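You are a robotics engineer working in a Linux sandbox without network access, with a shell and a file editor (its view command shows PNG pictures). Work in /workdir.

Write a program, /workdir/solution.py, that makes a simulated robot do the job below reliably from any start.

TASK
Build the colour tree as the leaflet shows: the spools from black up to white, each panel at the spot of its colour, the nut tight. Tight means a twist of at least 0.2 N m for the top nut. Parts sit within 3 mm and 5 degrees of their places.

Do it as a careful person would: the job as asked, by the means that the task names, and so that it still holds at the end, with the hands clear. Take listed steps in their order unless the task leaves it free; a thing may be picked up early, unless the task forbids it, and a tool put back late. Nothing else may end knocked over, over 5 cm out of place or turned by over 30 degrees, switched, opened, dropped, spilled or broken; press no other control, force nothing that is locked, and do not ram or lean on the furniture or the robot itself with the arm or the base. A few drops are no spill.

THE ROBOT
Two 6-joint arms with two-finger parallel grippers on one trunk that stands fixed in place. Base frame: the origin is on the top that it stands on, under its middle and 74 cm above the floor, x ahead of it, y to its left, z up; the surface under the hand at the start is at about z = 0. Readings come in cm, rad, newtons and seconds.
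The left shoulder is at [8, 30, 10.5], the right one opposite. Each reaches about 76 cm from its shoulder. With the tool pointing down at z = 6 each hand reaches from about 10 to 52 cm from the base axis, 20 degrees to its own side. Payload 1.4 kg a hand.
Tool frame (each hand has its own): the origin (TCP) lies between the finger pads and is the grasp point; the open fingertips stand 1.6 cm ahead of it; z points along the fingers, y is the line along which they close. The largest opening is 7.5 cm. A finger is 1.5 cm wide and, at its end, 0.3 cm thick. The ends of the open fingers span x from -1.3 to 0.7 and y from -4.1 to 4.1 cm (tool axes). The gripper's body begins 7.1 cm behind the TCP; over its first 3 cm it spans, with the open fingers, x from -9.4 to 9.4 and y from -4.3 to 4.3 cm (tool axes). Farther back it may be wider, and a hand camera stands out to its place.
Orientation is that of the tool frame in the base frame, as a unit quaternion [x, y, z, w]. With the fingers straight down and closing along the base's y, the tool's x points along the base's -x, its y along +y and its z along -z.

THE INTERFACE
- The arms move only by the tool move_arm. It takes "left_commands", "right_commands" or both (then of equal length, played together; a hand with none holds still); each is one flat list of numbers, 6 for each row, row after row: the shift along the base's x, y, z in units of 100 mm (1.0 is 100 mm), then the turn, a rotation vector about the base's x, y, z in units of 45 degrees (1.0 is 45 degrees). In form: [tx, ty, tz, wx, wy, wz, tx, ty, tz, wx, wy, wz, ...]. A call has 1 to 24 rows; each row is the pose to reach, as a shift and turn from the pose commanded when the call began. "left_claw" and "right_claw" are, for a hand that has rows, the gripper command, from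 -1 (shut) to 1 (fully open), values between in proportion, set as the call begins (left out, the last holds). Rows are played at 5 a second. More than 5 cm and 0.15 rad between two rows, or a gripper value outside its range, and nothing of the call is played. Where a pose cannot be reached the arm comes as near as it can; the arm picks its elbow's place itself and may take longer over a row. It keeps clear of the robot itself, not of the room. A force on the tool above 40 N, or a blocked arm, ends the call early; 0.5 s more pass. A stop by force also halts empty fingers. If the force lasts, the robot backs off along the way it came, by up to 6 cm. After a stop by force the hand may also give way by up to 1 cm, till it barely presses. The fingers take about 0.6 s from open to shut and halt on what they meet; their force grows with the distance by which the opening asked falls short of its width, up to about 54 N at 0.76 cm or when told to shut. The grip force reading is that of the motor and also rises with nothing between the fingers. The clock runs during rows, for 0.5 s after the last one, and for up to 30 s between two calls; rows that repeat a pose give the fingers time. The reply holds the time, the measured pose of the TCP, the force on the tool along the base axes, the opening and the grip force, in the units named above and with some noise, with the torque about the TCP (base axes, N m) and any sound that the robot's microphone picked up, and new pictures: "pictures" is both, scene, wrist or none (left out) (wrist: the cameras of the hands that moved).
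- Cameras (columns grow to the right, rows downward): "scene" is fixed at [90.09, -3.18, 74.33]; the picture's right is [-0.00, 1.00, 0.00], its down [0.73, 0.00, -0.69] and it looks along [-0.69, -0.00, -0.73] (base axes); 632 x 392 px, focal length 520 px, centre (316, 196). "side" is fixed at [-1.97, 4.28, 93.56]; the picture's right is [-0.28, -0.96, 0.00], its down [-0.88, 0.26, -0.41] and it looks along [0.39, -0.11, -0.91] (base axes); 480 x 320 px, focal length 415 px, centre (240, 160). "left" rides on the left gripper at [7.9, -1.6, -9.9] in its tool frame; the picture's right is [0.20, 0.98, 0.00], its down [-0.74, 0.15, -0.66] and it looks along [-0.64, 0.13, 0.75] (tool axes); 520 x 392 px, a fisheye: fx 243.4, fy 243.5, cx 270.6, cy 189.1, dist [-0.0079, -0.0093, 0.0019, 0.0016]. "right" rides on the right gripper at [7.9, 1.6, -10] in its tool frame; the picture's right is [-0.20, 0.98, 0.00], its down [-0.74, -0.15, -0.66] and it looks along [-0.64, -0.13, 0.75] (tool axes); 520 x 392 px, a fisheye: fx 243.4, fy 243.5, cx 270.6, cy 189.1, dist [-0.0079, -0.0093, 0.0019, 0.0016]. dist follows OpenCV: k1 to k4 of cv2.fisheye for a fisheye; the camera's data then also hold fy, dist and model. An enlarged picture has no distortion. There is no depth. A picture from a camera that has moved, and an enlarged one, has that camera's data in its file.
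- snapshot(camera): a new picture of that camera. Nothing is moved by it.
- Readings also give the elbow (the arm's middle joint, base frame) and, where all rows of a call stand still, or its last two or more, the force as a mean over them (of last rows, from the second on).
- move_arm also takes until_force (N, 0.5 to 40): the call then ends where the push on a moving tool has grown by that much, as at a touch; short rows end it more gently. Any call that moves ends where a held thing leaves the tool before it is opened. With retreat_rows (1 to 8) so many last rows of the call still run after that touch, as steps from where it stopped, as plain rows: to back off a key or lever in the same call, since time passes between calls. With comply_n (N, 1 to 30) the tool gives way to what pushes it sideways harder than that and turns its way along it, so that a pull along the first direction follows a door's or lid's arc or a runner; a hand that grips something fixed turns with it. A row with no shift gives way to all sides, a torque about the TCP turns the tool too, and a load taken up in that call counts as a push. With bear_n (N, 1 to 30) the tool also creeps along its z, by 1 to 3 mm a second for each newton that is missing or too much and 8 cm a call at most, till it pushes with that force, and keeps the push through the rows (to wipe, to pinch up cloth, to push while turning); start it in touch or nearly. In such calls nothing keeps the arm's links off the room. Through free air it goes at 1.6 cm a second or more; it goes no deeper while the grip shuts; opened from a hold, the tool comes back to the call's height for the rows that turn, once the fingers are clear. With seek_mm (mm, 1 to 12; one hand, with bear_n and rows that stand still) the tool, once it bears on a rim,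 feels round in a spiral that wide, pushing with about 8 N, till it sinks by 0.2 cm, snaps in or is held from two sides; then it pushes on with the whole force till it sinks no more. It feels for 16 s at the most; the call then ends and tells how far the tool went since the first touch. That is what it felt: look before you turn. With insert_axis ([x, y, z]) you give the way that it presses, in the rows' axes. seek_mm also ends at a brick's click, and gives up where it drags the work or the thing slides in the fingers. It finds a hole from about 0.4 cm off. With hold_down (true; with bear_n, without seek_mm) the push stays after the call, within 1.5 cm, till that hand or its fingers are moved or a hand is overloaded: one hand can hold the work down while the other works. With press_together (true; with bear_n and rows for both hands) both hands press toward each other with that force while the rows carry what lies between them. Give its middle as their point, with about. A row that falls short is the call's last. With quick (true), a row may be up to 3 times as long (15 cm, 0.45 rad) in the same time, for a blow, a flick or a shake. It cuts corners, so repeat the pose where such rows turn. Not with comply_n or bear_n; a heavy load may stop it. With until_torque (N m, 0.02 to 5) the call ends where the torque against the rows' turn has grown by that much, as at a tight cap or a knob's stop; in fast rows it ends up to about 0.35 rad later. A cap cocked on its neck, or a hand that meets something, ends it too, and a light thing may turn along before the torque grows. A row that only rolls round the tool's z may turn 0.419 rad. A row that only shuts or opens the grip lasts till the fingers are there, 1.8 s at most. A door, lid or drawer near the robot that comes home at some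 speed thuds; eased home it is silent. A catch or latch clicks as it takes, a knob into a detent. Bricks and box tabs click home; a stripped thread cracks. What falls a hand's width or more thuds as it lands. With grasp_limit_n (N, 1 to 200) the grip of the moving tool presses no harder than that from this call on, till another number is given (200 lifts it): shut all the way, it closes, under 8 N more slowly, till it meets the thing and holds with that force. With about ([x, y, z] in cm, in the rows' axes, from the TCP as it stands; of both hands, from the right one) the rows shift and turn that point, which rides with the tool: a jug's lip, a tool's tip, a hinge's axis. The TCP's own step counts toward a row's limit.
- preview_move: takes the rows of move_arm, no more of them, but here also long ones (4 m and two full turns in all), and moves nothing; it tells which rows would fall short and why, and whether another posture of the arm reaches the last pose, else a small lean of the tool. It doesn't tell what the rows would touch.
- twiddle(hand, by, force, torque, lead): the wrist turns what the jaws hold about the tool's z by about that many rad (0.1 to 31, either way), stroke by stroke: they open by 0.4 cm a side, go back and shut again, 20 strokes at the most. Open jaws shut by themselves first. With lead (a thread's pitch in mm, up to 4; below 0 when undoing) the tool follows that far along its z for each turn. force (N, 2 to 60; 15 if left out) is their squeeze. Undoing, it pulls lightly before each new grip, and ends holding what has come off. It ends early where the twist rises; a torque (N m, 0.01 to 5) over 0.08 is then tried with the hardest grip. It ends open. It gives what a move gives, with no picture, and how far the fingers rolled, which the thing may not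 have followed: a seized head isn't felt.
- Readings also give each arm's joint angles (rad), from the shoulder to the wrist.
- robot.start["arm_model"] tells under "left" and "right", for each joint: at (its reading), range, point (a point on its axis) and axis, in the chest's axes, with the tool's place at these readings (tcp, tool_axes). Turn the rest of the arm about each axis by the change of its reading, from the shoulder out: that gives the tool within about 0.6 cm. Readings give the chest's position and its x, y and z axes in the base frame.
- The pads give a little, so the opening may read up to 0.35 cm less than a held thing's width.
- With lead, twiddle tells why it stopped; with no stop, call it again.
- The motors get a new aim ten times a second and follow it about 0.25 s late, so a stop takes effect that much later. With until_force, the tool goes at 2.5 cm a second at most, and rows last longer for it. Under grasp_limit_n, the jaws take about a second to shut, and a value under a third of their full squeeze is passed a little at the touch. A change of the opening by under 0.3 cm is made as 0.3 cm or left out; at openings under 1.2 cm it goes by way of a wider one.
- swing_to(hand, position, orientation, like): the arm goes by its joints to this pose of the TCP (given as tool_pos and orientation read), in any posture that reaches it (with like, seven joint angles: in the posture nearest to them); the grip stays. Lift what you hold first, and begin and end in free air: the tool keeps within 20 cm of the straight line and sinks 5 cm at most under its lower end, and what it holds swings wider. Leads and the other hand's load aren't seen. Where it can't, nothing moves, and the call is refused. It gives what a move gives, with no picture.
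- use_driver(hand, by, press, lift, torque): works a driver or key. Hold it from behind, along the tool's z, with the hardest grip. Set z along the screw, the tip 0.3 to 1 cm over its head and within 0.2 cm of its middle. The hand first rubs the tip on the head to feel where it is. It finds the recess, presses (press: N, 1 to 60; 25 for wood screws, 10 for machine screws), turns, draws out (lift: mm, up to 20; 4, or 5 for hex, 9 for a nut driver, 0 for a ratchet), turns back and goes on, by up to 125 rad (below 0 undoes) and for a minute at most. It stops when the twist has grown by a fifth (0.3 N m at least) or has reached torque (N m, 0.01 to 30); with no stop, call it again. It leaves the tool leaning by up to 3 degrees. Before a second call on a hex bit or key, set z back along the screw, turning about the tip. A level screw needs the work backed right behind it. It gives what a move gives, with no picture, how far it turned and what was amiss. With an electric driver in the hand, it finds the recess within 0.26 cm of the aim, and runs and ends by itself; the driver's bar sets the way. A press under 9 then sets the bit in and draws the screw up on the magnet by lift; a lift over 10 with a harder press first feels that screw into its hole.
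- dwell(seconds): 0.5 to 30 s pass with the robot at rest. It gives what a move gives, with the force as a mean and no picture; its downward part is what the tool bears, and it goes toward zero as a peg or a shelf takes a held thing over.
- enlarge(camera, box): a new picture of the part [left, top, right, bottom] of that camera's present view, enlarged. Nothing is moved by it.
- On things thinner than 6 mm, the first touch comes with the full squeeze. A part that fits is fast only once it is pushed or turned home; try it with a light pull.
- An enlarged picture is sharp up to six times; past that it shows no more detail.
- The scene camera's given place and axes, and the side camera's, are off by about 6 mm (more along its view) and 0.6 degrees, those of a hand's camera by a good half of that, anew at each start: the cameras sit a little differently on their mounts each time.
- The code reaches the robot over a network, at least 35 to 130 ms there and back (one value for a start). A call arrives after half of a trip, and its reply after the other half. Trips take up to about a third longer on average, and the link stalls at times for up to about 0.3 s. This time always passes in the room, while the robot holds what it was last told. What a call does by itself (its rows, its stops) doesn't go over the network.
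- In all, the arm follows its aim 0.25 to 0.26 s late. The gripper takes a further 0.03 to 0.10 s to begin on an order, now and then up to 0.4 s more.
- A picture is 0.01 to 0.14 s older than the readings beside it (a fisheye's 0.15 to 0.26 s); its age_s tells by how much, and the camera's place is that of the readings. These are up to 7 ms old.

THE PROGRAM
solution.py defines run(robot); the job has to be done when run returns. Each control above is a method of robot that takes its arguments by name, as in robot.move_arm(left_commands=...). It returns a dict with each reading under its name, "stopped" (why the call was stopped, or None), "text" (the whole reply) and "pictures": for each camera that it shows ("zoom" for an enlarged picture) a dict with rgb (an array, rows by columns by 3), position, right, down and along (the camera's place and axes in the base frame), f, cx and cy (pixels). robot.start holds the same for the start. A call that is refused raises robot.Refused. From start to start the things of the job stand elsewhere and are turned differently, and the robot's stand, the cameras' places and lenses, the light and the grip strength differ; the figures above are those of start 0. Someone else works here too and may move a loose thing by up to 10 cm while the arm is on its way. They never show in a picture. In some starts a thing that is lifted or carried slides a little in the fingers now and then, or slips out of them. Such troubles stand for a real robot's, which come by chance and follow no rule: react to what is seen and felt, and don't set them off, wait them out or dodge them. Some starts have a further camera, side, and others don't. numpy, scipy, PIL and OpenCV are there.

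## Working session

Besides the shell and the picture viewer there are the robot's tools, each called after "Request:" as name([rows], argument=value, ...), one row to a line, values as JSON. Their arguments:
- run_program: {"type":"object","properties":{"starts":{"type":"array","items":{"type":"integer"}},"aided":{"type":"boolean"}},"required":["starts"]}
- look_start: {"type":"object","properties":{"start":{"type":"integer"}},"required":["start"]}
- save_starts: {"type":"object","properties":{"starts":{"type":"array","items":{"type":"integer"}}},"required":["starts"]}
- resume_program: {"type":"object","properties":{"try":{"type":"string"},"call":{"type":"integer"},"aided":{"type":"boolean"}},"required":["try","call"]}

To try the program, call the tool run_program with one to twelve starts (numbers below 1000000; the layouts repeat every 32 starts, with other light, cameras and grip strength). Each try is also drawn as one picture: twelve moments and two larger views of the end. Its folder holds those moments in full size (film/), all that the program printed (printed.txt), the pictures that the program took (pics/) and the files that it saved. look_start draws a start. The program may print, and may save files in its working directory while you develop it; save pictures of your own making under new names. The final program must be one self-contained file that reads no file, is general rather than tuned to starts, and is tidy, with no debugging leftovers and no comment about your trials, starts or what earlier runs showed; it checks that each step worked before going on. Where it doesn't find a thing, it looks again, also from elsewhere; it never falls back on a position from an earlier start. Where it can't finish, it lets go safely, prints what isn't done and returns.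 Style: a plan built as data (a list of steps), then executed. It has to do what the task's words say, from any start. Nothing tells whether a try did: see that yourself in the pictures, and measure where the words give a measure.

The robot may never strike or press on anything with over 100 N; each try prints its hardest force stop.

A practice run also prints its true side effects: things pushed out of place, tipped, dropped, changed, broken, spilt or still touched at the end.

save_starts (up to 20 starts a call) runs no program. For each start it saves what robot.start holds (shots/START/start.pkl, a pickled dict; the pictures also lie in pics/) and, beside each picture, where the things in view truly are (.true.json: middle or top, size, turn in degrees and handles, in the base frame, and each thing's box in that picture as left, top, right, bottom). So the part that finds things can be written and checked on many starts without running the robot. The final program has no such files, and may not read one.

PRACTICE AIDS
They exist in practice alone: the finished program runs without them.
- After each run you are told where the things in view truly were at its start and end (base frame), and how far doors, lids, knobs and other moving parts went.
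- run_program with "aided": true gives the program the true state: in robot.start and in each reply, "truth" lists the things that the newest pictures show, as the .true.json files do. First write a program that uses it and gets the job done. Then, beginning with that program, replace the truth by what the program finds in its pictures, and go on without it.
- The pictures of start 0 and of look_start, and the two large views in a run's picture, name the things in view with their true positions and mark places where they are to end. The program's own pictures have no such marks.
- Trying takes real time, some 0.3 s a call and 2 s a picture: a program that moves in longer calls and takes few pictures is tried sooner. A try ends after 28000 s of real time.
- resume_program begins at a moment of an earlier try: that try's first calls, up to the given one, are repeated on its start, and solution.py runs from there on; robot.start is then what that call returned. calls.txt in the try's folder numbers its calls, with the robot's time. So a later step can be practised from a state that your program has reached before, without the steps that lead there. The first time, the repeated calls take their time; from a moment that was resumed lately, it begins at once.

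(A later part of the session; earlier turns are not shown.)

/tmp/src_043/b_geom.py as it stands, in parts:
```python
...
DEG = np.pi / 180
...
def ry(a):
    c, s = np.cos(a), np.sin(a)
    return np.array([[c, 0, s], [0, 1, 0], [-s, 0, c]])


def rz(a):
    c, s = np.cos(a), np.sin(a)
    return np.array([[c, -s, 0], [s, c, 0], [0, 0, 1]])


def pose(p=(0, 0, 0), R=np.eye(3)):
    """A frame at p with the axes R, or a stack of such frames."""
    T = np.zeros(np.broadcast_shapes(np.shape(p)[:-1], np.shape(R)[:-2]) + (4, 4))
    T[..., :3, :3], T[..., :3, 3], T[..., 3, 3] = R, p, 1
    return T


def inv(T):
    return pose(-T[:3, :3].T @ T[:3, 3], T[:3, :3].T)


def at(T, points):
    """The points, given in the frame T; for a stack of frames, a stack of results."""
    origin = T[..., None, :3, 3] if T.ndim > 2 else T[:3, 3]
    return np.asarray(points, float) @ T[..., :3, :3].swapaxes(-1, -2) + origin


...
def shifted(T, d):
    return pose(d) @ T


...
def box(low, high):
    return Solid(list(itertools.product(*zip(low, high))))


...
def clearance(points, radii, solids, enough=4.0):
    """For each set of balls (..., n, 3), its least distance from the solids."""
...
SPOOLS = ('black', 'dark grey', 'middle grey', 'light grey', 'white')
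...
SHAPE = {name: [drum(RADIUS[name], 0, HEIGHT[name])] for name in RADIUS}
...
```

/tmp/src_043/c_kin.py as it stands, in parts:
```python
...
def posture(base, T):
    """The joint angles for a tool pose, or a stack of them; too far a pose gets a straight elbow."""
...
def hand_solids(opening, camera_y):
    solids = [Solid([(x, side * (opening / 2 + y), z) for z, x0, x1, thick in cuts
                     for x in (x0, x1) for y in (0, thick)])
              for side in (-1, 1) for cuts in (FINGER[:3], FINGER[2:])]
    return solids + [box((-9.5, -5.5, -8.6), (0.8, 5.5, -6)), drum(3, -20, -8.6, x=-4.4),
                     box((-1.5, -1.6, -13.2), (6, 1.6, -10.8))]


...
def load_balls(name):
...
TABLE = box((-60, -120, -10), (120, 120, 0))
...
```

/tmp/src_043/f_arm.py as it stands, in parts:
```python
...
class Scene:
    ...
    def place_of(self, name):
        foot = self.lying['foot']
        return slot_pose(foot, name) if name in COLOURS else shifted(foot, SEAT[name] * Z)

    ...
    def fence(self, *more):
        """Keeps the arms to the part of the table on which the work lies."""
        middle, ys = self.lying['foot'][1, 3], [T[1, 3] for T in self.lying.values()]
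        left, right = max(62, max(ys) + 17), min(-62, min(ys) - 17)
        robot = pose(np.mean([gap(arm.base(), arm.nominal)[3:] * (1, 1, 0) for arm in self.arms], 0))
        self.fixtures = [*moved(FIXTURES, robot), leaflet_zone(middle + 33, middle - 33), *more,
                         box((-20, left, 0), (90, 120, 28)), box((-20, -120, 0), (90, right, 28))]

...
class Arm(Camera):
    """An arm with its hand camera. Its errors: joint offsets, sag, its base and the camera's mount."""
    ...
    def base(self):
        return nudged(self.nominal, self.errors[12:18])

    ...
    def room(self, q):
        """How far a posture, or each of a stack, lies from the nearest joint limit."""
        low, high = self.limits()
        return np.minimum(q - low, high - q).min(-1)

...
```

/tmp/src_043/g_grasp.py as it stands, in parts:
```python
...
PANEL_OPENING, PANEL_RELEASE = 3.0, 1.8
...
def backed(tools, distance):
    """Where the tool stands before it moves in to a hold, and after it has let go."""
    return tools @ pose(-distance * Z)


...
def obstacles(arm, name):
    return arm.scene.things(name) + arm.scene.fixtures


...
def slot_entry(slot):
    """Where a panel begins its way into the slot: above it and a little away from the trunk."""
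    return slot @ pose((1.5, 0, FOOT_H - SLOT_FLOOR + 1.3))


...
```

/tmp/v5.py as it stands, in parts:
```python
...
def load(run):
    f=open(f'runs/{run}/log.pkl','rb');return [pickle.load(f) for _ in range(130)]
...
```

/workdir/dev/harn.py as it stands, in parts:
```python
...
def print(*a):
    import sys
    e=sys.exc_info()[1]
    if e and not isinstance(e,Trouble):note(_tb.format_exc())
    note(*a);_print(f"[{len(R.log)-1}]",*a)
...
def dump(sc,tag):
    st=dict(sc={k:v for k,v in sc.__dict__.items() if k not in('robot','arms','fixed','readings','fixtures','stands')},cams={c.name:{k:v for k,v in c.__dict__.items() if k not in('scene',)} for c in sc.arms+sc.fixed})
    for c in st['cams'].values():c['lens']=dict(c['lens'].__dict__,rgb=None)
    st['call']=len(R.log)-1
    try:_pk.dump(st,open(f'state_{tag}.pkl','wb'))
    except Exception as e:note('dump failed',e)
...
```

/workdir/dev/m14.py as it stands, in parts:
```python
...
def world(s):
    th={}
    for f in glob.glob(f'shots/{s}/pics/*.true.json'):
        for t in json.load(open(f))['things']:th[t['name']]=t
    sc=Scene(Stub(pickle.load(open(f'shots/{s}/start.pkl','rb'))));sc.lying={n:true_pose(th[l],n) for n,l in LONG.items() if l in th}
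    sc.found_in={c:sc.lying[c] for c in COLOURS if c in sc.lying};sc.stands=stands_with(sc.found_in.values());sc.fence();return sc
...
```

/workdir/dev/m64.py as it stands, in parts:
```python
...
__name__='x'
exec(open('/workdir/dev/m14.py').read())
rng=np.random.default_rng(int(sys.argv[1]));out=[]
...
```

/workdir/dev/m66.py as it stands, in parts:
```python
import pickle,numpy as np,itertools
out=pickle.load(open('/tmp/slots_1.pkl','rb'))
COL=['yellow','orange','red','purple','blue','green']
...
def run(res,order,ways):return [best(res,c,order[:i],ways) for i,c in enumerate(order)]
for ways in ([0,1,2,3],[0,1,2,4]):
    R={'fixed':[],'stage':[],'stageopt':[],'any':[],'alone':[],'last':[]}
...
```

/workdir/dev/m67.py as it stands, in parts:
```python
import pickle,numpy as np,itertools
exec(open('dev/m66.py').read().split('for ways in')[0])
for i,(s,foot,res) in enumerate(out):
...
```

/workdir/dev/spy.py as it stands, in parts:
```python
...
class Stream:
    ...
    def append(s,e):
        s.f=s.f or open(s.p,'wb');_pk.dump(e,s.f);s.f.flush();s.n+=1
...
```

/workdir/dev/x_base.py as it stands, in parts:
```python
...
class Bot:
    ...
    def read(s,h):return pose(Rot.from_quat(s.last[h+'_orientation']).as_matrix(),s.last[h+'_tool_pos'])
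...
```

```bash
cd /workdir && cat dev/lib.py | head -80; cat dev/harn.py
```

```text
import glob as _g
for _f in sorted(_g.glob('/workdir/src/*.py'))+['/workdir/dev/spy.py','/workdir/dev/dbg.py']:exec(compile(open(_f).read(),_f,'exec'))

# ---- dev harness: truth-based survey, state saving, error notes
import os as _os
R=None
QUIET=[]
_print=print
def note(*a):
    with open('notes.txt','a') as f:_print(f"[{len(R.log)-1}]",*a,file=f)
def print(*a):
    import sys
    e=sys.exc_info()[1]
    if e and not isinstance(e,Trouble):note(_tb.format_exc())
    note(*a);_print(f"[{len(R.log)-1}]",*a)
def terr(sc,name,T,ref=True):
    t=R.truth.get(LONG[name])
    if not t:return ''
    c=at(T,(2,0,6.75) if name in COLOURS else (0,0,HEIGHT[name]/2))
    return f"err{c-np.array(t['centre'])} tilt {lean(T)/DEG:.1f}/{t['tilt']}"+(f" yaw {wrap(heading(T[:3,0])-t['yaw']*DEG)/DEG:.1f}" if name in COLOURS else '')
_fit=fit;FITS=[]
RECS=Stream('fits.pkl')
_model_of=model_of
def model_of(name,*a):
    m=_model_of(name,*a);m.name=name;return m
_tree=Scene.tree
def _tr(self):
    m=_tree(self);m.name='foot';m.parts={n:inv(self.lying['foot'])@self.lying[n] for n in self.built};return m
Scene.tree=_tr
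_sits=sits_well
_sway=sway
def sway(arm,slot):
    FITS.clear();a=_sway(arm,slot);t=R.truth.get(LONG[arm.load]);F=true_pose(R.truth[LONG['foot']],'foot')
    note('  sway',round(a,2),'true',t and (t['tilt'],round(at(inv(slot_pose(F,arm.load)),t['centre'])[1],2)),'w',arm.width(),fits());return a
def sits_well(sc,name,**k):
    FITS.clear();ok=None
    try:ok=_sits(sc,name,**k);return ok
    finally:g=gap(inv(sc.place_of(name))@sc.lying[name],np.eye(4));note(' sits',name,ok,fits(),g[3:],(g[:3]/DEG).round(1))
_picture=Camera.picture
def _pic(self,frame=None):
    v=_picture(self,frame);v.tag=len(R.log)-1;return v
Camera.picture=_pic
def fit(views,model,prior,cov,blockers=(),*a,**k):
    f=_fit(views,model,prior,cov,blockers,*a,**k);FITS.append(f"{f.support:.2f}/{f.count}")
    n=getattr(model,'name',None)
    RECS.append(dict(views=[(v.tag,v.T.copy()) for v in views],name=n,parts=getattr(model,'parts',None),prior=prior,cov=cov,blockers=[(np.float32(b.corners),np.float32(b.planes)) for b in blockers],T=f.T,support=f.support,truth=R.truth.get(LONG.get(n)),call=len(R.log)-1))
    return f
def fits():
    s=' '.join(FITS[-8:]);FITS.clear();return s
_locate=locate
def locate(cam,name,T,own):
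    FITS.clear()
    try:N=_locate(cam,name,T,own)
    except Trouble:note('locate failed',name,fits());raise
    note(' loc',cam.name[0],fits(),gap(N,T)[3:].round(1),terr(cam.scene,name,N));return N
_empty=slot_is_empty
def slot_is_empty(arm,T):
    FITS.clear();a=_empty(arm,T);note(' empty',a,fits(),'cant',round(arm.held()[2,1]/DEG,1));return a
_watch=watch
_look=look
def look(cams,name,T,own):
    FITS.clear();f=_look(cams,name,T,own)
    if f.count:note(' look',''.join(c.name[0] for c in cams),fits(),gap(f.T,T)[3:].round(1),terr(cams[0].scene,name,f.T))
    return f
def watch(arm,focus,*a):
    FITS.clear();b=arm.held()
    try:N=_watch(arm,focus,*a)
    except Trouble:note('watch failed',fits());raise
    foot=arm.scene.lying['foot'];ref=slot_pose(foot,arm.load) if arm.load in COLOURS else foot
    rel=inv(ref)@N
    ax=rotvec(rel[:3,:3])/DEG if arm.load in COLOURS else np.array([lean(rel)/DEG])
    note('  w',min(FITS),len(FITS)//2,rel[:3,3],ax.round(1),'Fz',round(arm.scene.readings[arm.name+'_contact_force'][2]));return N
def audit(sc):
    if LONG['foot'] not in R.truth:return note('found',sorted(set(LONG)-set(sc.lying)),'missing')
    F=true_pose(R.truth[LONG['foot']],'foot');g=gap(sc.lying['foot'],F);A=F@inv(sc.lying['foot']);o=[]
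    for n in (*COLOURS,*RADIUS):
        if n in sc.built or sc.holder(n):continue
        if n not in sc.lying:o.append(n[:3]+' MISSING');continue
        if LONG[n] not in R.truth:o.append(n[:3]+' ?');continue
        t=R.truth[LONG[n]];T=A@sc.lying[n];d=norm(at(T,(2,0,6.75) if n in COLOURS else (0,0,HEIGHT[n]/2))-t['centre']);y=wrap(heading(T[:3,0])-t['yaw']*DEG)/DEG
        o.append(f"{n[:3]} {d:.1f}"+(f"/{y:.0f}" if n in COLOURS else ''))
    note('survey foot',g[3:5].round(1),round(g[2]/DEG,1),' '.join(o),'base',[a.errors[15:17].round(1).tolist() for a in sc.arms],'t',round(sc.readings['time']))
_survey=survey
def survey(sc,*a):
    import fcntl
    FITS.clear();lock=open(f'/tmp/lock{_os.getpid()%4}','w');fcntl.flock(lock,fcntl.LOCK_EX)
    try:_survey(sc,*a);audit(sc)
    finally:blurred.cache_clear();_ct.CDLL('libc.so.6').malloc_trim(0);lock.close()
_register=Camera.register
def _reg(self,views):
    f=_register(self,views)
    if not self.scene.built and not any(a.load for a in self.scene.arms):REG.append(f"{self.name[:2]}{FITS[-1]}")
    return f
REG=[];Camera.register=_reg
PLAN=[s._replace(action=survey) if s.action is _survey else s for s in PLAN]
_carry=carry_out
def carry_out(sc,step):
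    k=[s.title for s in PLAN].index(step.title);note('>',step.title)
    if k>1:dump(sc,k)
    return _carry(sc,step)
_regain=regain_footing
def regain_footing(sc,*a):
    note('regain');return _regain(sc,*a)
def resume(r,path,k):
    sc=restore(r,path)
    for i,step in enumerate(PLAN[k:],k):
        if not carry_out(sc,step):return give_up(sc,PLAN[i:])
_run=run
def main(r):_run(r)
import ctypes as _ct
def dump(sc,tag):
    st=dict(sc={k:v for k,v in sc.__dict__.items() if k not in('robot','arms','fixed','readings','fixtures','stands')},cams={c.name:{k:v for k,v in c.__dict__.items() if k not in('scene',)} for c in sc.arms+sc.fixed})
    for c in st['cams'].values():c['lens']=dict(c['lens'].__dict__,rgb=None)
    st['call']=len(R.log)-1
    try:_pk.dump(st,open(f'state_{tag}.pkl','wb'))
    except Exception as e:note('dump failed',e)
def restore(r,path):
    st=_pk.load(open(path,'rb'));sc=Scene.__new__(Scene);sc.__dict__.update(st['sc']);sc.built=set(sc.built);sc.__dict__.setdefault('fallen',set());sc.tried=collections.defaultdict(list);sc.misses=collections.Counter();sc.robot,sc.readings=r,r.start;sc.dice=np.random.default_rng(0);sc.arms,sc.fixed=[],[]
    if 'stands' in sc.__dict__:sc.found_in=sc.stands
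    sc.stands=stands_with(sc.found_in.values())
    for n,d in st['cams'].items():
        c=(Arm if n in BASES else Camera).__new__(Arm if n in BASES else Camera);c.__dict__.update(d);c.scene=sc
        c.lens=View.__new__(View);c.lens.__dict__.update(d['lens']);(sc.arms if n in BASES else sc.fixed).append(c)
    sc.fence();return sc
def run(robot):
    global R
    R=Spy(robot)
    try:main(R)
    except Exception:note(_tb.format_exc());_print(_tb.format_exc()[-300:])
    note('cpu',round(_time.process_time()))
def which(r):
    s=r.start;g=np.r_[s['pictures']['scene']['position'],s['pictures']['left']['f']]
    return next((k for k,v in _pk.load(open('/workdir/dev/sig.pkl','rb')).items() if norm(v-g)<.02),None)
_taps=taps
def taps(arm,T,push,*s):
    for lag in _taps(arm,T,push,*s):
        note('  tap lag',round(lag,2),'Fz',round(arm.scene.readings[arm.name+'_contact_force'][2]),(inv(T)@arm.held())[:3,3]);yield lag
def drop(arm,goal,rng):
    route=arm.route(posture(arm.base(),goal));k=rng.integers(len(route))
    arm.play(route[:k+1],rest=0);note('DROP',arm.load,arm.held()[:3,3]);arm.jaws(min(7.5,arm.width()+2.5));arm.jaws(0)
    raise Stopped('dropped')
def truly(name):
    t=R.truth.get(LONG[name]);return t and (np.array(t['centre']),t['tilt'],t['yaw'])
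_drag=drag_out
def drag_out(sc,name):
    a=truly(name);note('DRAG',name,a);_drag(sc,name);b=truly(name);note('DRAGGED',name,b,'by',b[0]-a[0])
_cdrag=choose_drag
def choose_drag(sc,name):
    arm,h,w=_cdrag(sc,name);t=sc.lying[name]@h;note(' drag way',w,arm.name,'lean',round(np.degrees(np.arccos(-t[2,2]))),'tool x',t[:3,0],'axis',sc.lying[name][:3,2]);return arm,h,w
_clp=choose_loose_pick
def choose_loose_pick(sc,name):
    arm,h=_clp(sc,name);T=sc.lying[name];t=T@h;note(' loose',arm.name,'lean',round(np.degrees(np.arccos(-t[2,2]))),'ends',by_ends(h),'tip',round(at(t,(0,0,1.6))[2]-corners(name,T)[:,2].min(),2),'merit',pick_merit(arm,name,T,h[None],TIGHT_SLACK),'true',truly(name));return arm,h
def drop_test(sc,todo,seed):
    rng=np.random.default_rng(seed)
    for name,count,finish in todo:
        left=[count]
        def act(sc,name):
            if sc.placed(name):return finish(sc,name)
            if name in sc.lying:note(' at',at(sc.lying[name],middle_of(name)),round(lean(sc.lying[name])/DEG),'true',truly(name))
            arm=(fetch_panel if name in COLOURS else fetch_round)(sc,name);note('FETCHED',name)
            if left[0]:
                left[0]-=1;dump(sc,f'{name}{left[0]}')
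                drop(arm,(slot_entry(sc.place_of(name)) if name in COLOURS else shifted(rod_axis(arm,name,inv(arm.grip)),18.1*Z))@inv(arm.grip),rng)
            if finish:return finish(sc,name)
            set_down(arm,free_places(sc,name)[:,None]@YAWS)
        globals()['ATTEMPTS']=count+3;note('>> drops',name)
        ok=_carry(sc,Step(name,act,name));note('RESULT',name,ok,'left',left[0],'true',truly(name))
        if not ok:
            for a in sc.arms:
                with contextlib.suppress(Trouble):
                    if a.load:give_up(sc,[])
```

```bash
cd /workdir && export OMP_NUM_THREADS=1 OPENBLAS_NUM_THREADS=1 && cat > dev/m68.py <<'E'
# dense hold search on the hard slot samples
__name__='x'
exec(open('/workdir/dev/m14.py').read())
ORD=['yellow','orange','red','purple','blue','green']
hard={25:'blue',56:'purple',71:'orange',76:'blue',87:'yellow',88:'yellow',89:'purple',114:'blue',120:'orange',135:'purple',145:'red',161:'red',164:'purple',178:'orange',217:'yellow',313:'purple'}
@functools.lru_cache
def dense(colour):
    P=np.array(list(itertools.product(np.arange(-90,91,5),np.arange(-1.4,5,0.4),np.arange(5.5,13.3,0.4),(0,np.pi))))
    holds=np.array([pose((x,0,z),ry(np.pi-a*DEG)@rz(r)) for a,x,z,r in P])
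    pads = at(holds, [(0, 0, 1.3), (-1.1, 0, 0.2), (0.5, 0, 0.2), (0, 0, -0.3)])
    on = (clearance(pads[:, :, None], 0, SHAPE[colour]) < 0.01).all(-1)
    holds,P=holds[on],P[on]
    body = hand_solids(PANEL_OPENING, 0)[4:] + [box((6, -3, -13), (11, 3, -8))]
    balls = load_balls(colour)
    free = clearance(at(np.linalg.inv(holds), balls[:, :3]), balls[:, 3], body)
    return holds[free>0.3],P[free>0.3],free[free>0.3]
rng=np.random.default_rng(1)
starts=sorted(int(d.split('/')[-1]) for d in glob.glob('shots/*'))
old=pickle.load(open('/tmp/slots_1.pkl','rb'))
cases=[]
for it in range(320):
    s=starts[it%len(starts)];d=rng.normal(0,1,2);yaw=rng.uniform(0,7);E=[Arm.USUAL+Arm.SPREAD*rng.standard_normal(24)*0.7 for _ in range(2)]
    if it in hard:cases.append((it,s,old[it][1],E,hard[it]))
pickle.dump(cases,open('/tmp/hard.pkl','wb'))
def setup(s,foot,E,col):
    sc=world(s);sc.lying['foot']=foot;sc.fence()
    for a,e in zip(sc.arms,E):a.errors=e
    for n in SPOOLS+tuple(ORD[:ORD.index(col)]):sc.lying[n]=sc.place_of(n)
    sc.lying.pop(col,None);return sc
for it,s,foot,E,col in cases:
    sc=setup(s,foot,E,col);slot=sc.place_of(col);holds,P,bf=dense(col);res=[]
    for arm in sc.arms:
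        ways=[slot_entry(slot)@holds,shifted(slot@holds,2.9*Z),slot@holds,backed(slot@holds,1.5)]
        q=posture(arm.base(),np.stack(ways,-3));room=arm.room(q);ok=np.flatnonzero(room.min(-1)>-0.06)
        if not len(ok):continue
        free=np.concatenate([arm.clearance(q[k],obstacles(arm,col)+[TABLE],PANEL_RELEASE) for k in np.array_split(ok,len(ok)//400+1)])
        res+=[(min(room[k].min()/.12,f.min()),min(room[k,1:].min()/.12,f[1:].min()),bf[k],arm.name[0],P[k].round(1).tolist(),room[k].round(2).tolist(),f.round(2).tolist()) for k,f in zip(ok,free)]
    print(it,s,col,foot[:2,3].round(1))
    for lab,key,b in (('body1.3',0,1.3),('body0.7',0,0.7),('noentry',1,0.7)):
        r=max((r for r in res if r[2]>b),key=lambda r:r[key]);print('   ',lab,round(r[key],2),*r[3:],flush=True)
E
time python dev/m68.py
```

```text
25 26 blue [41.5 13.1]
    body1.3 0.36 r [50.0, 0.2, 12.7, 0.0] [0.07, 0.27, 0.44, 0.49] [0.66, 1.61, 0.36, 0.46]
    body0.7 0.37 l [15.0, 1.4, 8.7, 0.0] [0.05, 0.04, 0.17, 0.1] [1.86, 2.1, 0.79, 1.32]
    noentry 0.37 l [15.0, 1.4, 8.7, 0.0] [0.05, 0.04, 0.17, 0.1] [1.86, 2.1, 0.79, 1.32]
56 25 purple [38.4  9.8]
    body1.3 0.3 r [40.0, -0.6, 12.7, 0.0] [0.06, 0.26, 0.44, 0.47] [2.07, 1.76, 0.3, 0.42]
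    body0.7 0.3 r [40.0, -0.6, 12.7, 0.0] [0.06, 0.26, 0.44, 0.47] [2.07, 1.76, 0.3, 0.42]
    noentry 0.3 r [40.0, -0.2, 12.7, 0.0] [-0.02, 0.21, 0.41, 0.43] [1.97, 1.9, 0.3, 0.6]
71 7 orange [40.5 13. ]
    body1.3 0.6 l [25.0, 4.6, 9.9, 0.0] [0.09, 0.07, 0.19, 0.13] [1.96, 2.93, 1.38, 2.23]
    body0.7 0.85 l [25.0, 4.2, 9.1, 0.0] [0.12, 0.1, 0.22, 0.16] [1.64, 2.61, 1.06, 2.37]
    noentry 0.85 l [25.0, 4.2, 9.1, 0.0] [0.12, 0.1, 0.22, 0.16] [1.64, 2.61, 1.06, 2.37]
76 12 blue [40.2 22.6]
    body1.3 0.68 l [0.0, 3.0, 8.3, 0.0] [0.08, 0.09, 0.2, 0.14] [2.55, 3.4, 1.7, 2.48]
    body0.7 0.95 l [0.0, 3.0, 7.5, 0.0] [0.11, 0.12, 0.23, 0.17] [1.99, 2.83, 1.14, 2.28]
    noentry 0.98 l [0.0, 3.0, 7.5, 0.0] [0.11, 0.12, 0.23, 0.17] [1.99, 2.83, 1.14, 2.28]
87 24 yellow [41.8 14.3]
    body1.3 0.46 r [55.0, 1.0, 12.7, 0.0] [0.27, 0.42, 0.55, 0.61] [2.93, 2.22, 0.46, 0.68]
    body0.7 0.46 r [55.0, 1.0, 12.7, 0.0] [0.27, 0.42, 0.55, 0.61] [2.93, 2.22, 0.46, 0.68]
    noentry 0.64 r [50.0, 0.6, 12.7, 0.0] [-0.06, 0.2, 0.38, 0.44] [2.99, 2.25, 0.73, 0.64]
88 25 yellow [39.9  9.6]
    body1.3 0.93 r [50.0, 1.4, 12.7, 0.0] [0.17, 0.34, 0.5, 0.55] [1.17, 2.07, 0.93, 1.01]
    body0.7 0.93 r [50.0, 1.4, 12.7, 0.0] [0.17, 0.34, 0.5, 0.55] [1.17, 2.07, 0.93, 1.01]
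    noentry 1.3 r [55.0, 4.6, 12.7, 0.0] [0.04, 0.26, 0.42, 0.49] [0.49, 1.32, 1.3, 1.32]
89 26 purple [42.3 14.6]
    body1.3 0.59 l [10.0, 1.4, 9.1, 0.0] [0.08, 0.07, 0.19, 0.13] [1.37, 1.95, 1.25, 1.71]
    body0.7 0.79 l [15.0, 1.4, 8.7, 0.0] [0.11, 0.1, 0.22, 0.16] [1.89, 2.1, 0.79, 1.32]
    noentry 0.79 l [15.0, 1.4, 8.7, 0.0] [0.11, 0.1, 0.22, 0.16] [1.89, 2.1, 0.79, 1.32]
114 19 blue [43.1 13.2]
    body1.3 -0.23 l [0.0, -1.0, 9.1, 0.0] [-0.03, -0.03, 0.1, 0.04] [0.37, 0.79, 0.16, 0.55]
    body0.7 0.07 l [0.0, -1.0, 8.3, 0.0] [0.01, 0.01, 0.13, 0.07] [0.18, 0.67, 0.07, 0.43]
    noentry 0.07 l [0.0, -1.0, 8.3, 0.0] [0.01, 0.01, 0.13, 0.07] [0.18, 0.67, 0.07, 0.43]
120 25 orange [42.2 11. ]
    body1.3 0.93 r [50.0, 1.4, 12.7, 0.0] [0.19, 0.35, 0.5, 0.55] [3.32, 2.6, 0.93, 1.01]
    body0.7 0.93 r [50.0, 1.4, 12.7, 0.0] [0.19, 0.35, 0.5, 0.55] [3.32, 2.6, 0.93, 1.01]
    noentry 0.93 r [50.0, 1.4, 12.7, 0.0] [0.19, 0.35, 0.5, 0.55] [3.32, 2.6, 0.93, 1.01]
135 7 purple [40.  13.9]
    body1.3 0.26 l [10.0, 1.4, 9.1, 0.0] [0.04, 0.03, 0.15, 0.09] [3.47, 2.37, 1.46, 1.8]
    body0.7 0.6 l [-5.0, 2.6, 6.3, 0.0] [0.11, 0.12, 0.23, 0.17] [0.81, 1.34, 0.6, 0.96]
    noentry 0.6 l [-5.0, 2.6, 6.3, 0.0] [0.11, 0.12, 0.23, 0.17] [0.81, 1.34, 0.6, 0.96]
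145 18 red [ 38.6 -22. ]
    body1.3 0.54 r [10.0, 1.4, 9.1, 0.0] [0.07, 0.06, 0.18, 0.12] [3.47, 2.37, 1.46, 1.8]
    body0.7 0.77 r [5.0, 0.6, 8.3, 0.0] [0.09, 0.09, 0.21, 0.15] [2.35, 1.76, 0.88, 1.31]
    noentry 0.77 r [5.0, 0.6, 8.3, 0.0] [0.09, 0.09, 0.21, 0.15] [2.35, 1.76, 0.88, 1.31]
161 1 red [39.   9.9]
    body1.3 0.57 r [45.0, 0.2, 12.7, 0.0] [0.37, 0.49, 0.64, 0.67] [3.1, 2.09, 0.57, 0.66]
    body0.7 0.68 l [15.0, 4.2, 8.3, 0.0] [0.09, 0.09, 0.21, 0.15] [1.84, 2.38, 0.68, 1.63]
    noentry 0.78 r [40.0, 0.2, 12.7, 0.0] [0.04, 0.25, 0.44, 0.46] [3.31, 2.27, 0.78, 0.85]
164 4 purple [37.1  9.3]
    body1.3 0.45 l [10.0, 1.4, 9.1, 0.0] [0.06, 0.05, 0.17, 0.11] [3.47, 2.37, 1.46, 1.8]
    body0.7 0.7 l [5.0, 1.0, 8.3, 0.0] [0.09, 0.08, 0.2, 0.14] [3.25, 2.01, 1.12, 1.56]
    noentry 0.7 l [5.0, 1.0, 8.3, 0.0] [0.09, 0.08, 0.2, 0.14] [3.25, 2.01, 1.12, 1.56]
178 19 orange [43.5 15.7]
    body1.3 0.25 l [-5.0, -1.0, 9.1, 0.0] [0.03, 0.03, 0.15, 0.09] [1.01, 0.81, 0.54, 0.82]
    body0.7 0.4 l [0.0, -0.2, 8.3, 0.0] [0.05, 0.05, 0.16, 0.11] [1.05, 1.36, 0.67, 1.03]
    noentry 0.4 l [-5.0, -1.0, 8.7, 0.0] [0.05, 0.05, 0.16, 0.11] [0.91, 0.81, 0.53, 0.81]
217 26 yellow [42.7 13.3]
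    body1.3 0.46 r [55.0, 0.6, 12.7, 0.0] [0.13, 0.3, 0.45, 0.51] [2.79, 2.08, 0.46, 0.53]
    body0.7 0.46 r [55.0, 0.6, 12.7, 0.0] [0.13, 0.3, 0.45, 0.51] [2.79, 2.08, 0.46, 0.53]
    noentry 0.46 r [55.0, 1.4, 12.7, 0.0] [0.01, 0.21, 0.39, 0.45] [3.07, 2.49, 0.46, 0.86]
313 26 purple [43.6 11.8]
    body1.3 -0.19 r [50.0, -1.4, 12.7, 0.0] [0.32, 0.45, 0.59, 0.63] [0.66, 0.72, -0.19, -0.08]
    body0.7 -0.19 r [50.0, -1.4, 12.7, 0.0] [0.32, 0.45, 0.59, 0.63] [0.66, 0.72, -0.19, -0.08]
    noentry -0.19 r [50.0, -1.4, 12.7, 0.0] [0.32, 0.45, 0.59, 0.63] [0.66, 0.72, -0.19, -0.08]
real	0m44.727s
user	0m39.722s
sys	0m4.983s
```

```bash
cd /workdir && export OMP_NUM_THREADS=1 OPENBLAS_NUM_THREADS=1 && cat > dev/m69.py <<'E'
# candidate hold grids on the hard slot samples
__name__='x'
exec(open('/workdir/dev/m14.py').read())
exec(open('dev/m66.py').read().split('for ways in')[0].replace('def run(','def run_('))
ORD=COL
def grid(colour,A,XS,ZS,margin):
    P=np.array(list(itertools.product(A,XS,ZS,(0,np.pi))))
    holds=np.array([pose((x,0,z),ry(np.pi-a*DEG)@rz(r)) for a,x,z,r in P])
    pads = at(holds, [(0, 0, 1.3), (-1.1, 0, 0.2), (0.5, 0, 0.2), (0, 0, -0.3)])
    on = (clearance(pads[:, :, None], 0, SHAPE[colour]) < 0.01).all(-1)
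    holds,P=holds[on],P[on]
    body = hand_solids(PANEL_OPENING, 0)[4:] + [box((6, -3, -13), (11, 3, -8))]
    balls = load_balls(colour)
    free = clearance(at(np.linalg.inv(holds), balls[:, :3]), balls[:, 3], body)
    return holds[free>margin],P[free>margin],free[free>margin]
G=dict(old=((-60, -45, -30, -15, 0, 8, 15, 22, 30, 37, 45, 60, 75),np.arange(-1, 4, 0.8), (13, 12.3, 11.4, 10.4, 9.3, 8.2, 7.1),1.3),
 a=((-60, -45, -30, -15, 0, 8, 15, 22, 30, 37, 44,50,56,63, 75),np.arange(-1, 4, 0.8), (13,12.7, 12.2, 11.4, 10.4, 9.5,8.7, 8.2, 7.1),0.7),
 b=((-60, -45, -30, -15,-7, 0, 8, 15, 22, 30, 37, 44,50,56,63, 75),np.arange(-1, 5, 0.8), (12.85,12.2, 11.4, 10.4, 9.5,8.8, 8.2, 7.1),0.7),
 c=((-60, -45, -30, -15,-7, 0, 8, 15, 22, 30, 37, 44,50,56,63, 75),np.arange(-1, 5, 0.8), (13,12.75,12.2, 11.4, 10.4, 9.5,8.8, 8.2, 7.1),0.7))
H={(g,c):grid(c,*v) for g,v in G.items() for c in ORD}
print({g:[len(H[g,c][0]) for c in ORD] for g in G})
rng=np.random.default_rng(1)
starts=sorted(int(d.split('/')[-1]) for d in glob.glob('shots/*'))
cases=[]
for it in range(320):
    s=starts[it%len(starts)];d=rng.normal(0,1,2);yaw=rng.uniform(0,7);E=[Arm.USUAL+Arm.SPREAD*rng.standard_normal(24)*0.7 for _ in range(2)]
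    for c,v in zip(ORD,run_(out[it][2],ORD,[0,1,2,3])):
        if v<0.6:cases.append((it,s,out[it][1],E,c,v))
pickle.dump(cases,open('/tmp/hard.pkl','wb'))
def setup(s,foot,E,col,first=False):
    sc=world(s);sc.lying['foot']=foot;sc.fence()
    for a,e in zip(sc.arms,E):a.errors=e
    k=ORD.index(col)
    for n in SPOOLS+tuple(ORD[:k//3*3 if first else k]):sc.lying[n]=sc.place_of(n)
    sc.lying.pop(col,None);return sc
def top(sc,col,g):
    slot=sc.place_of(col);holds,P,bf=H[g,col];res=[(-9,'')]
    for arm in sc.arms:
        ways=[slot_entry(slot)@holds,shifted(slot@holds,2.9*Z),slot@holds,backed(slot@holds,1.5)]
        q=posture(arm.base(),np.stack(ways,-3));room=arm.room(q);ok=np.flatnonzero(room.min(-1)>-0.06)
        if not len(ok):continue
        free=arm.clearance(q[ok],obstacles(arm,col)+[TABLE],PANEL_RELEASE)
        res+=[(min(room[k].min()/.12,f.min()),arm.name[0]+'%d'%P[k,0]) for k,f in zip(ok,free)]
    return max(res)
for it,s,foot,E,col,v in cases:
    sc=setup(s,foot,E,col);print(it,s,col,round(v,2),*['%s %.2f %s |'%(g,*top(sc,col,g)) for g in G],'first %.2f %s'%top(setup(s,foot,E,col,True),col,'c'),flush=True)
E
time python dev/m69.py
```

```text
{'old': [662, 608, 446, 413, 445, 493], 'a': [1126, 1032, 741, 688, 735, 838], 'b': [1065, 1069, 763, 679, 731, 865], 'c': [1258, 1171, 815, 731, 783, 917]}
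25 26 blue 0.01 old 0.13 l15 | a 0.37 l15 | b 0.34 l15 | c 0.34 l15 | first 0.34 r50
31 49 purple 0.51 old 0.72 l8 | a 0.92 l8 | b 0.89 l8 | c 0.89 l8 | first 0.89 l8
56 25 purple -0.44 old -0.20 l22 | a -0.03 l15 | b -0.07 l15 | c -0.07 l15 | first -0.07 l15
71 7 orange 0.3 old 0.51 l15 | a 0.75 l30 | b 0.85 l30 | c 0.85 l30 | first 0.85 l30
76 12 blue 0.32 old 0.53 l8 | a 0.85 l0 | b 0.88 l-7 | c 0.88 l-7 | first 0.88 l-7
81 18 purple 0.59 old 0.80 r0 | a 0.99 r0 | b 0.96 r0 | c 0.96 r0 | first 0.96 r0
87 24 yellow -0.04 old 0.18 l22 | a 0.41 l15 | b 0.38 l15 | c 0.38 l15 | first 0.38 l15
88 25 yellow 0.23 old 0.38 l45 | a 0.93 r50 | b 0.55 l37 | c 0.98 r50 | first 0.98 r50
89 26 purple 0.36 old 0.48 l8 | a 0.79 l15 | b 0.79 l15 | c 0.79 l15 | first 0.79 l15
114 19 orange -0.13 old 0.11 l30 | a 0.47 l30 | b 0.55 l30 | c 0.55 l30 | first 0.55 l30
114 19 blue -0.57 old -0.31 l0 | a -0.08 l0 | b -0.12 l0 | c -0.12 l0 | first -0.12 l0
120 25 orange 0.04 old 0.04 r45 | a 0.93 r50 | b 0.43 r50 | c 0.98 r50 | first 0.98 r50
125 30 blue 0.55 old 0.75 r0 | a 1.09 r0 | b 1.09 r0 | c 1.09 r0 | first 1.09 r0
135 7 purple -0.04 old 0.18 l8 | a 0.41 l15 | b 0.37 l15 | c 0.37 l15 | first 0.37 l15
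145 18 red 0.24 old 0.46 r15 | a 0.71 r15 | b 0.67 r15 | c 0.67 r15 | first 0.67 r15
161 1 red 0.21 old 0.47 l30 | a 0.56 l15 | b 0.54 l22 | c 0.54 l22 | first 0.54 l22
164 4 purple 0.17 old 0.37 l8 | a 0.59 l15 | b 0.56 l15 | c 0.56 l15 | first 0.56 l15
170 10 purple 0.37 old 0.37 l37 | a 0.44 r15 | b 0.40 r15 | c 0.40 r15 | first 0.40 r15
178 19 orange -0.17 old 0.05 l0 | a 0.26 l0 | b 0.38 l-7 | c 0.38 l-7 | first 0.38 l-7
178 19 blue 0.57 old 0.57 r-45 | a 0.66 r-45 | b 0.76 r-45 | c 0.69 r-45 | first 0.69 r-45
183 24 purple 0.41 old 0.52 l22 | a 0.79 l15 | b 0.79 l15 | c 0.79 l15 | first 0.79 l15
185 26 purple 0.33 old 0.37 l37 | a 0.33 l30 | b 0.33 l30 | c 0.33 l30 | first 0.33 l30
215 24 purple 0.49 old 0.66 l0 | a 0.86 l0 | b 0.93 l-7 | c 0.93 l-7 | first 0.93 l-7
217 26 yellow -0.17 old -0.17 r60 | a 0.36 r56 | b -0.14 r56 | c -0.14 r56 | first -0.14 r56
217 26 purple 0.27 old 0.27 r-30 | a 0.27 r-30 | b 0.27 r-30 | c 0.27 r-30 | first 0.27 r-30
247 24 purple 0.45 old 0.61 l0 | a 0.82 l0 | b 0.88 l-7 | c 0.88 l-7 | first 0.88 l-7
273 18 orange 0.59 old 0.79 r0 | a 0.99 r0 | b 1.04 r-7 | c 1.04 r-7 | first 1.04 r-7
274 19 purple 0.32 old 0.45 l0 | a 0.66 l0 | b 0.62 l0 | c 0.62 l0 | first 0.62 l0
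279 24 purple 0.48 old 0.67 l22 | a 0.79 l15 | b 0.86 l15 | c 0.86 l15 | first 0.86 l15
289 1 red 0.47 old 0.68 l30 | a 0.79 l15 | b 0.86 l15 | c 0.86 l15 | first 0.95 l15
301 13 orange 0.56 old 0.82 l30 | a 1.13 l30 | b 1.13 l30 | c 1.13 l30 | first 1.13 l30
301 13 blue 0.41 old 0.53 l-15 | a 0.85 l0 | b 0.85 l0 | c 0.85 l0 | first 0.85 l0
311 24 blue 0.58 old 0.80 l22 | a 0.84 l15 | b 0.86 l15 | c 0.86 l15 | first 1.08 l15
313 26 purple -0.53 old -0.53 r45 | a -0.47 r50 | b -0.47 r50 | c -0.47 r50 | first -0.47 r50
real	0m37.664s
user	0m35.615s
sys	0m2.005s
```

```bash
cd /workdir && ls runs | tail -50 | tr '\n' ' '; cat dev/e20.py; cat > dev/tapstat.py <<'E'
import sys,glob,re
for run in sys.argv[1:]:
  for f in sorted(glob.glob(f'runs/{run}_*/notes.txt')):
    o=[];cur=None
    for l in open(f):
        m=re.search(r'\] > (?:put|screw) the (.*?) (spool|panel|on)',l)
        if m:o.append([m.group(1)[:3],0,''])
        elif o and 'tap lag' in l:o[-1][1]+=1
        elif o and 'Trouble with' in l:o[-1][2]+='!'
    print(f.split('/')[1],' '.join(f'{a}:{b}{c}' for a,b,c in o))
E
python dev/tapstat.py 039 041 046; sed -n 1,140p src/d_vision.py >/dev/null; grep -n "def agree" -A42 src/d_vision.py
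```

```text
039_start165 039_start167 039_start168 039_start170 039_start171 039_start174 039_start175 040_start192 040_start193 040_start195 040_start197 040_start202 041_start167 041_start168 041_start175 041_start224 041_start226 041_start230 041_start233 041_start236 041_start237 042_start167 042_start168 042_start175 042_start224 042_start226 042_start229 042_start230 042_start233 042_start236 042_start237 043_start16 043_start18 043_start19 043_start20 043_start21 043_start22 043_start23 044_start24 044_start25 044_start26 044_start27 044_start28 044_start29 044_start30 044_start31 046_start23 046_start25 046_start30 046_start49 
def main(r):
    global ATTEMPTS
    ATTEMPTS=2
    del PLAN[7:]
    _run(r)
039_start161 bla:1 dar:1 mid:1 lig:1 whi:1 yel:3 ora:1 red:1 pur:1 blu:1 gre:2 dis:1 nut:1
039_start162 bla:1 dar:1 mid:1 lig:1 whi:1 yel:1 ora:1 red:1 pur:1 blu:1 gre:1 dis:1 nut:1
039_start163 bla:1 dar:1 mid:1 lig:1 whi:1 yel:12! ora:1 red:1 pur:1 blu:1 gre:1 dis:1 nut:1!!
039_start165 bla:1 dar:1 mid:1! lig:1 whi:1 yel:1 ora:1 red:1 pur:1 blu:1 gre:1 dis:1 nut:1
039_start167 bla:1 dar:1 mid:1 lig:1 whi:1 yel:1 ora:1 red:1 pur:1 blu:1 gre:1 dis:1 nut:0!!!!!!
039_start168 bla:1 dar:0!!!!!!
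039_start170 bla:2 dar:1 mid:1 lig:1 whi:1 yel:1 ora:1 red:1 pur:2 blu:1 gre:1 dis:1 nut:1
039_start171 bla:1 dar:1 mid:1 lig:1 whi:1 yel:1 ora:1 red:1 pur:2 blu:1 gre:1 dis:1 nut:1
039_start174 bla:1 dar:1 mid:1 lig:1 whi:1! yel:1 ora:1 red:1 pur:1 blu:1 gre:1 dis:1 nut:1
039_start175 bla:1 dar:1 mid:1 lig:1 whi:0!!!!!!
041_start167 bla:0
041_start168 bla:0
041_start175 bla:0
041_start224 bla:0
041_start226 bla:0
041_start230 bla:0
041_start233 bla:0
041_start236 bla:0
041_start237 bla:0
046_start23 bla:1 dar:1 mid:1 lig:2 whi:1
046_start25 bla:1 dar:3 mid:1 lig:1 whi:1
046_start30 bla:1 dar:1 mid:1 lig:1 whi:1!
046_start49 bla:1 dar:1 mid:1 lig:1 whi:1
334:def agree(sightings, model, T, cov, blockers):
335-    """Betters a pose by several cameras' (views, blur), beginning with the one that sees most of it.
336-    If one of them then disagrees, the others get to begin. Gives a Fit with the support of them all."""
337-    sightings = sorted(sightings, key=lambda s: -sum(len(Samples(view, model, T, blockers).uv) for view in s[0]))
338-    results = [Fit(T, cov)]
339-    for first in range(len(sightings)):
340-        best, fits = (T, cov), []
341-        for views, blur in sightings[first:] + sightings[:first]:
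342-            *best, found = refine(views, model, *best, blur, blockers)
343-            fits.append(found)
344-        results.append(Fit(*best, sum(f.support * f.count for f in fits), sum(f.count for f in fits)))
345-        if all(f.good or f.count < 80 for f in fits):
346-            break
347-    return max(results, key=lambda f: f.support * f.count)
```

```bash
cd /workdir && awk '/> put the yellow/,/> put the orange/' runs/039_start163/notes.txt | cut -c1-170 | head -90; for s in 25 31 23 19; do echo == $s; cat runs/04[34]_start$s/printed.txt; done
```

```text
[315] > put the yellow panel in its slot
[321]  look r 0.85/302 [-0.1  0.3  0. ] err[-0.25 -0.19 -0.03] tilt 1.2/2 yaw 0.2
[324]  look ss 0.86/153 [ 0.2 -0.4 -0. ] err[-0.1  -0.51 -0.06] tilt 2.1/2 yaw -0.1
[326]  loc r 0.68/234 [ 0.1 -0.1  0. ] err[-0.2  -0.19  0.  ] tilt 1.8/2 yaw 0.2
[332]  empty True 0.99/30 cant -0.2
[333]  look ss 0.88/135 [ 0.2 -0.2  0.1] err[-0.05 -0.36  0.17] tilt 0.7/1 yaw 0.1
[335]  loc r 0.73/184 [ 0.2  0.1 -0. ] err[-0.08 -0.19  0.06] tilt 0.3/1 yaw 0.6
[352]   w 0.44/21 4 [ 1.64 -0.04  2.45] [ 0.2 -1.   1.7] Fz -1
[369]   w 0.46/245 3 [-0.21 -0.26  1.63] [-1.4  0.5  1.4] Fz 7
[384]   w 0.51/33 3 [-0.   -0.08  1.69] [-0.5 -0.1  0.1] Fz 2
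[386]   tap lag 0.5 Fz 10 [-0.07  0.01 -0.04]
[401]   w 0.34/51 3 [0.01 0.14 1.94] [0.2 0.2 1.7] Fz 1
[405]   tap lag 0.64 Fz 10 [ 0.01  0.15 -0.05]
[421]   w 0.27/45 3 [-0.15 -0.06  1.86] [0.4 0.4 1.7] Fz 1
[433]   w 0.30/48 3 [ 0.02 -0.1   1.97] [ 1.2  0.1 -0.4] Fz 1
[437]   tap lag 0.77 Fz 11 [ 0.31 -0.14  0.1 ]
[451]   w 0.38/154 6 [-0.32  0.15  1.68] [-1.   1.4  0.5] Fz 1
[464]   w 0.33/184 6 [-0.    0.62  1.83] [-0.2 -0.1 -5.1] Fz 1
[478]   w 0.70/495 3 [-0.05  0.29  1.89] [ 0.1  0.3 -1.5] Fz 1
[482]   tap lag 0.62 Fz 10 [ 0.04  0.21 -0.09]
[498]   w 0.50/27 3 [-0.14 -0.21  1.92] [0.6 1.  2.1] Fz 2
[511]   w 0.68/490 3 [ 0.04 -0.24  1.97] [-0.3 -0.2 -1. ] Fz 1
[512]   tap lag 0.45 Fz 10 [-0.05 -0.27 -0.1 ]
[526]   w 0.49/330 3 [-0.05 -0.17  1.84] [-1.3  0.6  1.2] Fz 1
[539]   w 0.33/42 3 [0.18 0.11 1.95] [ 0.5 -0.2  1.8] Fz 0
[544]   tap lag 0.34 Fz 9 [ 0.14  0.04 -0.06]
[559]   w 0.23/39 3 [-0.23 -0.09  1.9 ] [0.3 0.6 1.5] Fz 0
[562]   tap lag 0.51 Fz 10 [ 0.   -0.   -0.08]
[577]   w 0.38/96 4 [-0.06 -0.08  1.88] [0.1 0.9 1.5] Fz 2
[590]   w 0.30/42 3 [ 0.14 -0.15  1.94] [ 0.5  0.1 -1.7] Fz 2
[594]   tap lag 0.65 Fz 10 [ 0.05 -0.2  -0.06]
[609]   w 0.37/109 6 [-0.15 -0.05  1.89] [-0.6  0.   0.9] Fz 2
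[623]   w 0.38/167 6 [-0.11  0.24  1.95] [ 0.  -0.2  1.3] Fz 1
[627]   tap lag 0.56 Fz 10 [-0.15  0.17 -0.01]
[642]   w 0.33/194 6 [-0.06  0.13  1.75] [-0.   0.6  1.3] Fz 2
[656]   w 0.31/223 6 [0.05 0.4  1.96] [0.1 0.1 1.2] Fz 1
[658]   tap lag 0.67 Fz 11 [ 0.25  0.21 -0.07]
[673]   w 0.33/164 6 [-0.35 -0.21  1.76] [0.1 1.1 1.7] Fz 2
[687]   w 0.39/140 6 [ 0.05 -0.45  1.83] [ 0.1 -0.2  1.7] Fz 1
[691]   tap lag 0.61 Fz 11 [ 0.18 -0.36 -0.04]
[692] Trouble with "put the yellow panel in its slot": it does not go in
[692] regain
[779] survey foot [-0.1 -0.4] -0.3 red 0.2/1 ora 0.4/1 gre 0.2/1 blu 0.2/1 pur 0.3/1 dis 0.4 nut 0.9 base [[0.9, -0.1], [0.6, 0.3]] t 876
[784]  look lss 0.85/296 0.72/145 [-0.   0.   0.1] err[-0.08 -0.65  0.14] tilt 22.6/23 yaw 0.8
[787]  look ss 0.74/145 [-0. -0.  0.] err[-0.11 -0.69  0.17] tilt 22.5/23 yaw 0.7
[789]  loc r 0.82/197 [ 0.2  0.6 -0.3] err[ 0.03 -0.14 -0.15] tilt 22.6/23 yaw 0.6
[806]   w 0.00/12 4 [ 1.16 -0.25  2.88] [0.1 0.7 1.6] Fz -1
[820]   w 0.56/18 3 [-0.02 -0.04  1.75] [-0.6  0.8 -0.9] Fz 1
[823]   tap lag -0.05 Fz 0 [-0.04 -0.04 -0.76]
[831]   sway -0.0 true (0, np.float64(-0.08)) w 3.0 0.78/499 0.87/596 0.70/244 0.78/36
[838]  sits yellow True 0.74/510 0.86/618 0.78/444 0.72/244 [-0.03 -0.   -0.  ] [-0.1  0.1 -0.6]
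[838] > put the orange panel in its slot
== 25
Trouble with "put the white spool on the rod": the cameras do not see it where it should be
Trouble with "put the white spool on the rod": it does not go in
Trouble with "put the white spool on the rod": the cameras do not see it where it should be
Trouble with "put the white spool on the rod": the cameras do not see it where it should be
Trouble with "put the white spool on the rod": it is not where it was
Trouble with "put the yellow panel in its slot": it is not where it was
Trouble with "put the yellow panel in its slot": it is not where it was
The colour tree is built.
== 31
Trouble with "put the green panel in its slot": it does not go in
The colour tree is built.
== 23
Trouble with "put the white spool on the rod": the left arm fell short
Trouble with "put the white spool on the rod": the left arm fell short
The colour tree is built.
== 19
Trouble with "put the disc on the rod": the right arm fell short
The colour tree is built.
```

```bash
cd /workdir && for f in runs/039_*/notes.txt runs/042_*/notes.txt runs/046_*/notes.txt; do echo -n "$(echo $f | cut -d/ -f2) "; awk '/\] > /{p=($0~/spool|disc|nut/); if(p)printf " | %s:",substr($5,1,3)} p&&/\]   w /{printf "%s",$4} p&&/tap lag/{printf "t"} END{print ""}' $f; done; cat runs/044_start25/printed.txt >/dev/null; ls runs/044_start25 runs/044_start25/film
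```

```text
039_start161  | bla:21t | dar:21t | mid:21t | lig:11t | whi:21t | dis:11t | nut:11t1
039_start162  | bla:21t | dar:22t | mid:211t | lig:21t | whi:22t | dis:11t | nut:22t2
039_start163  | bla:21t | dar:22t | mid:22t | lig:22t | whi:32t | dis:22t | nut:222t2
039_start165  | bla:22t | dar:22t | mid:22t | lig:22t | whi:22t | dis:22t | nut:22t2
039_start167  | bla:211t | dar:21t | mid:211t | lig:21t | whi:21t | dis:11t | nut:
039_start168  | bla:33t | dar:
039_start170  | bla:11t1t | dar:111t | mid:22t | lig:11t | whi:22t | dis:22t | nut:22t2
039_start171  | bla:111t | dar:21t | mid:21t | lig:21t | whi:22t | dis:11t | nut:111t1
039_start174  | bla:32t | dar:22t | mid:32t | lig:32t | whi:22t | dis:22t | nut:22t1
039_start175  | bla:22t | dar:23t | mid:22t | lig:22t | whi:
042_start167  | bla:11t | dar:11t | mid:211t | lig:21t | whi:21t | dis:111t | nut:21t1
042_start168  | bla:33t | dar:21t | mid:22t | lig:22t | whi:22t | dis:22t | nut:21t1
042_start175  | bla:22t | dar:33t | mid:22t | lig:22t | whi:22t | dis:22t | nut:21t1
042_start224  | bla:22t | dar:22t | mid:22t | lig:22t | whi:22t
042_start226  | bla:21t | dar:222t | mid:21t | lig:211t | whi:22t | dis:11t | nut:22t2
042_start229  | bla:22t | dar:22t | mid:22t | lig:22t | whi:22t | dis:22t | nut:22t2
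042_start230  | bla:22t | dar:11t | mid:21t | lig:21t | whi:21t | dis:11t | nut:
042_start233  | bla:11t | dar:11t | mid:22t | lig:1111t | whi:21t | dis:11t | nut:11t1
042_start236  | bla:211t | dar:21t | mid:22t | lig:21t | whi:211t | dis:11t | nut:22t2
042_start237  | bla:21t | dar:21t | mid:21t | lig:22t | whi:21t | dis:11t | nut:11t1
046_start23  | bla:111t | dar:111t | mid:22t | lig:1111t111t | whi:222t
046_start25  | bla:111t | dar:11t1t2t | mid:21t | lig:11t | whi:22t
046_start30  | bla:111t | dar:11t | mid:22t | lig:22t | whi:22t
046_start49  | bla:22t | dar:22t | mid:21t | lig:21t | whi:22t
runs/044_start25:
calls.txt
film
film.png
pics
printed.txt
solution.py

runs/044_start25/film:
00_0s.png
01_78s.png
02_185s.png
03_362s.png
04_683s.png
05_939s.png
06_1133s.png
07_1501s.png
08_1973s.png
09_2369s.png
10_2776s.png
11_3202s.png
```

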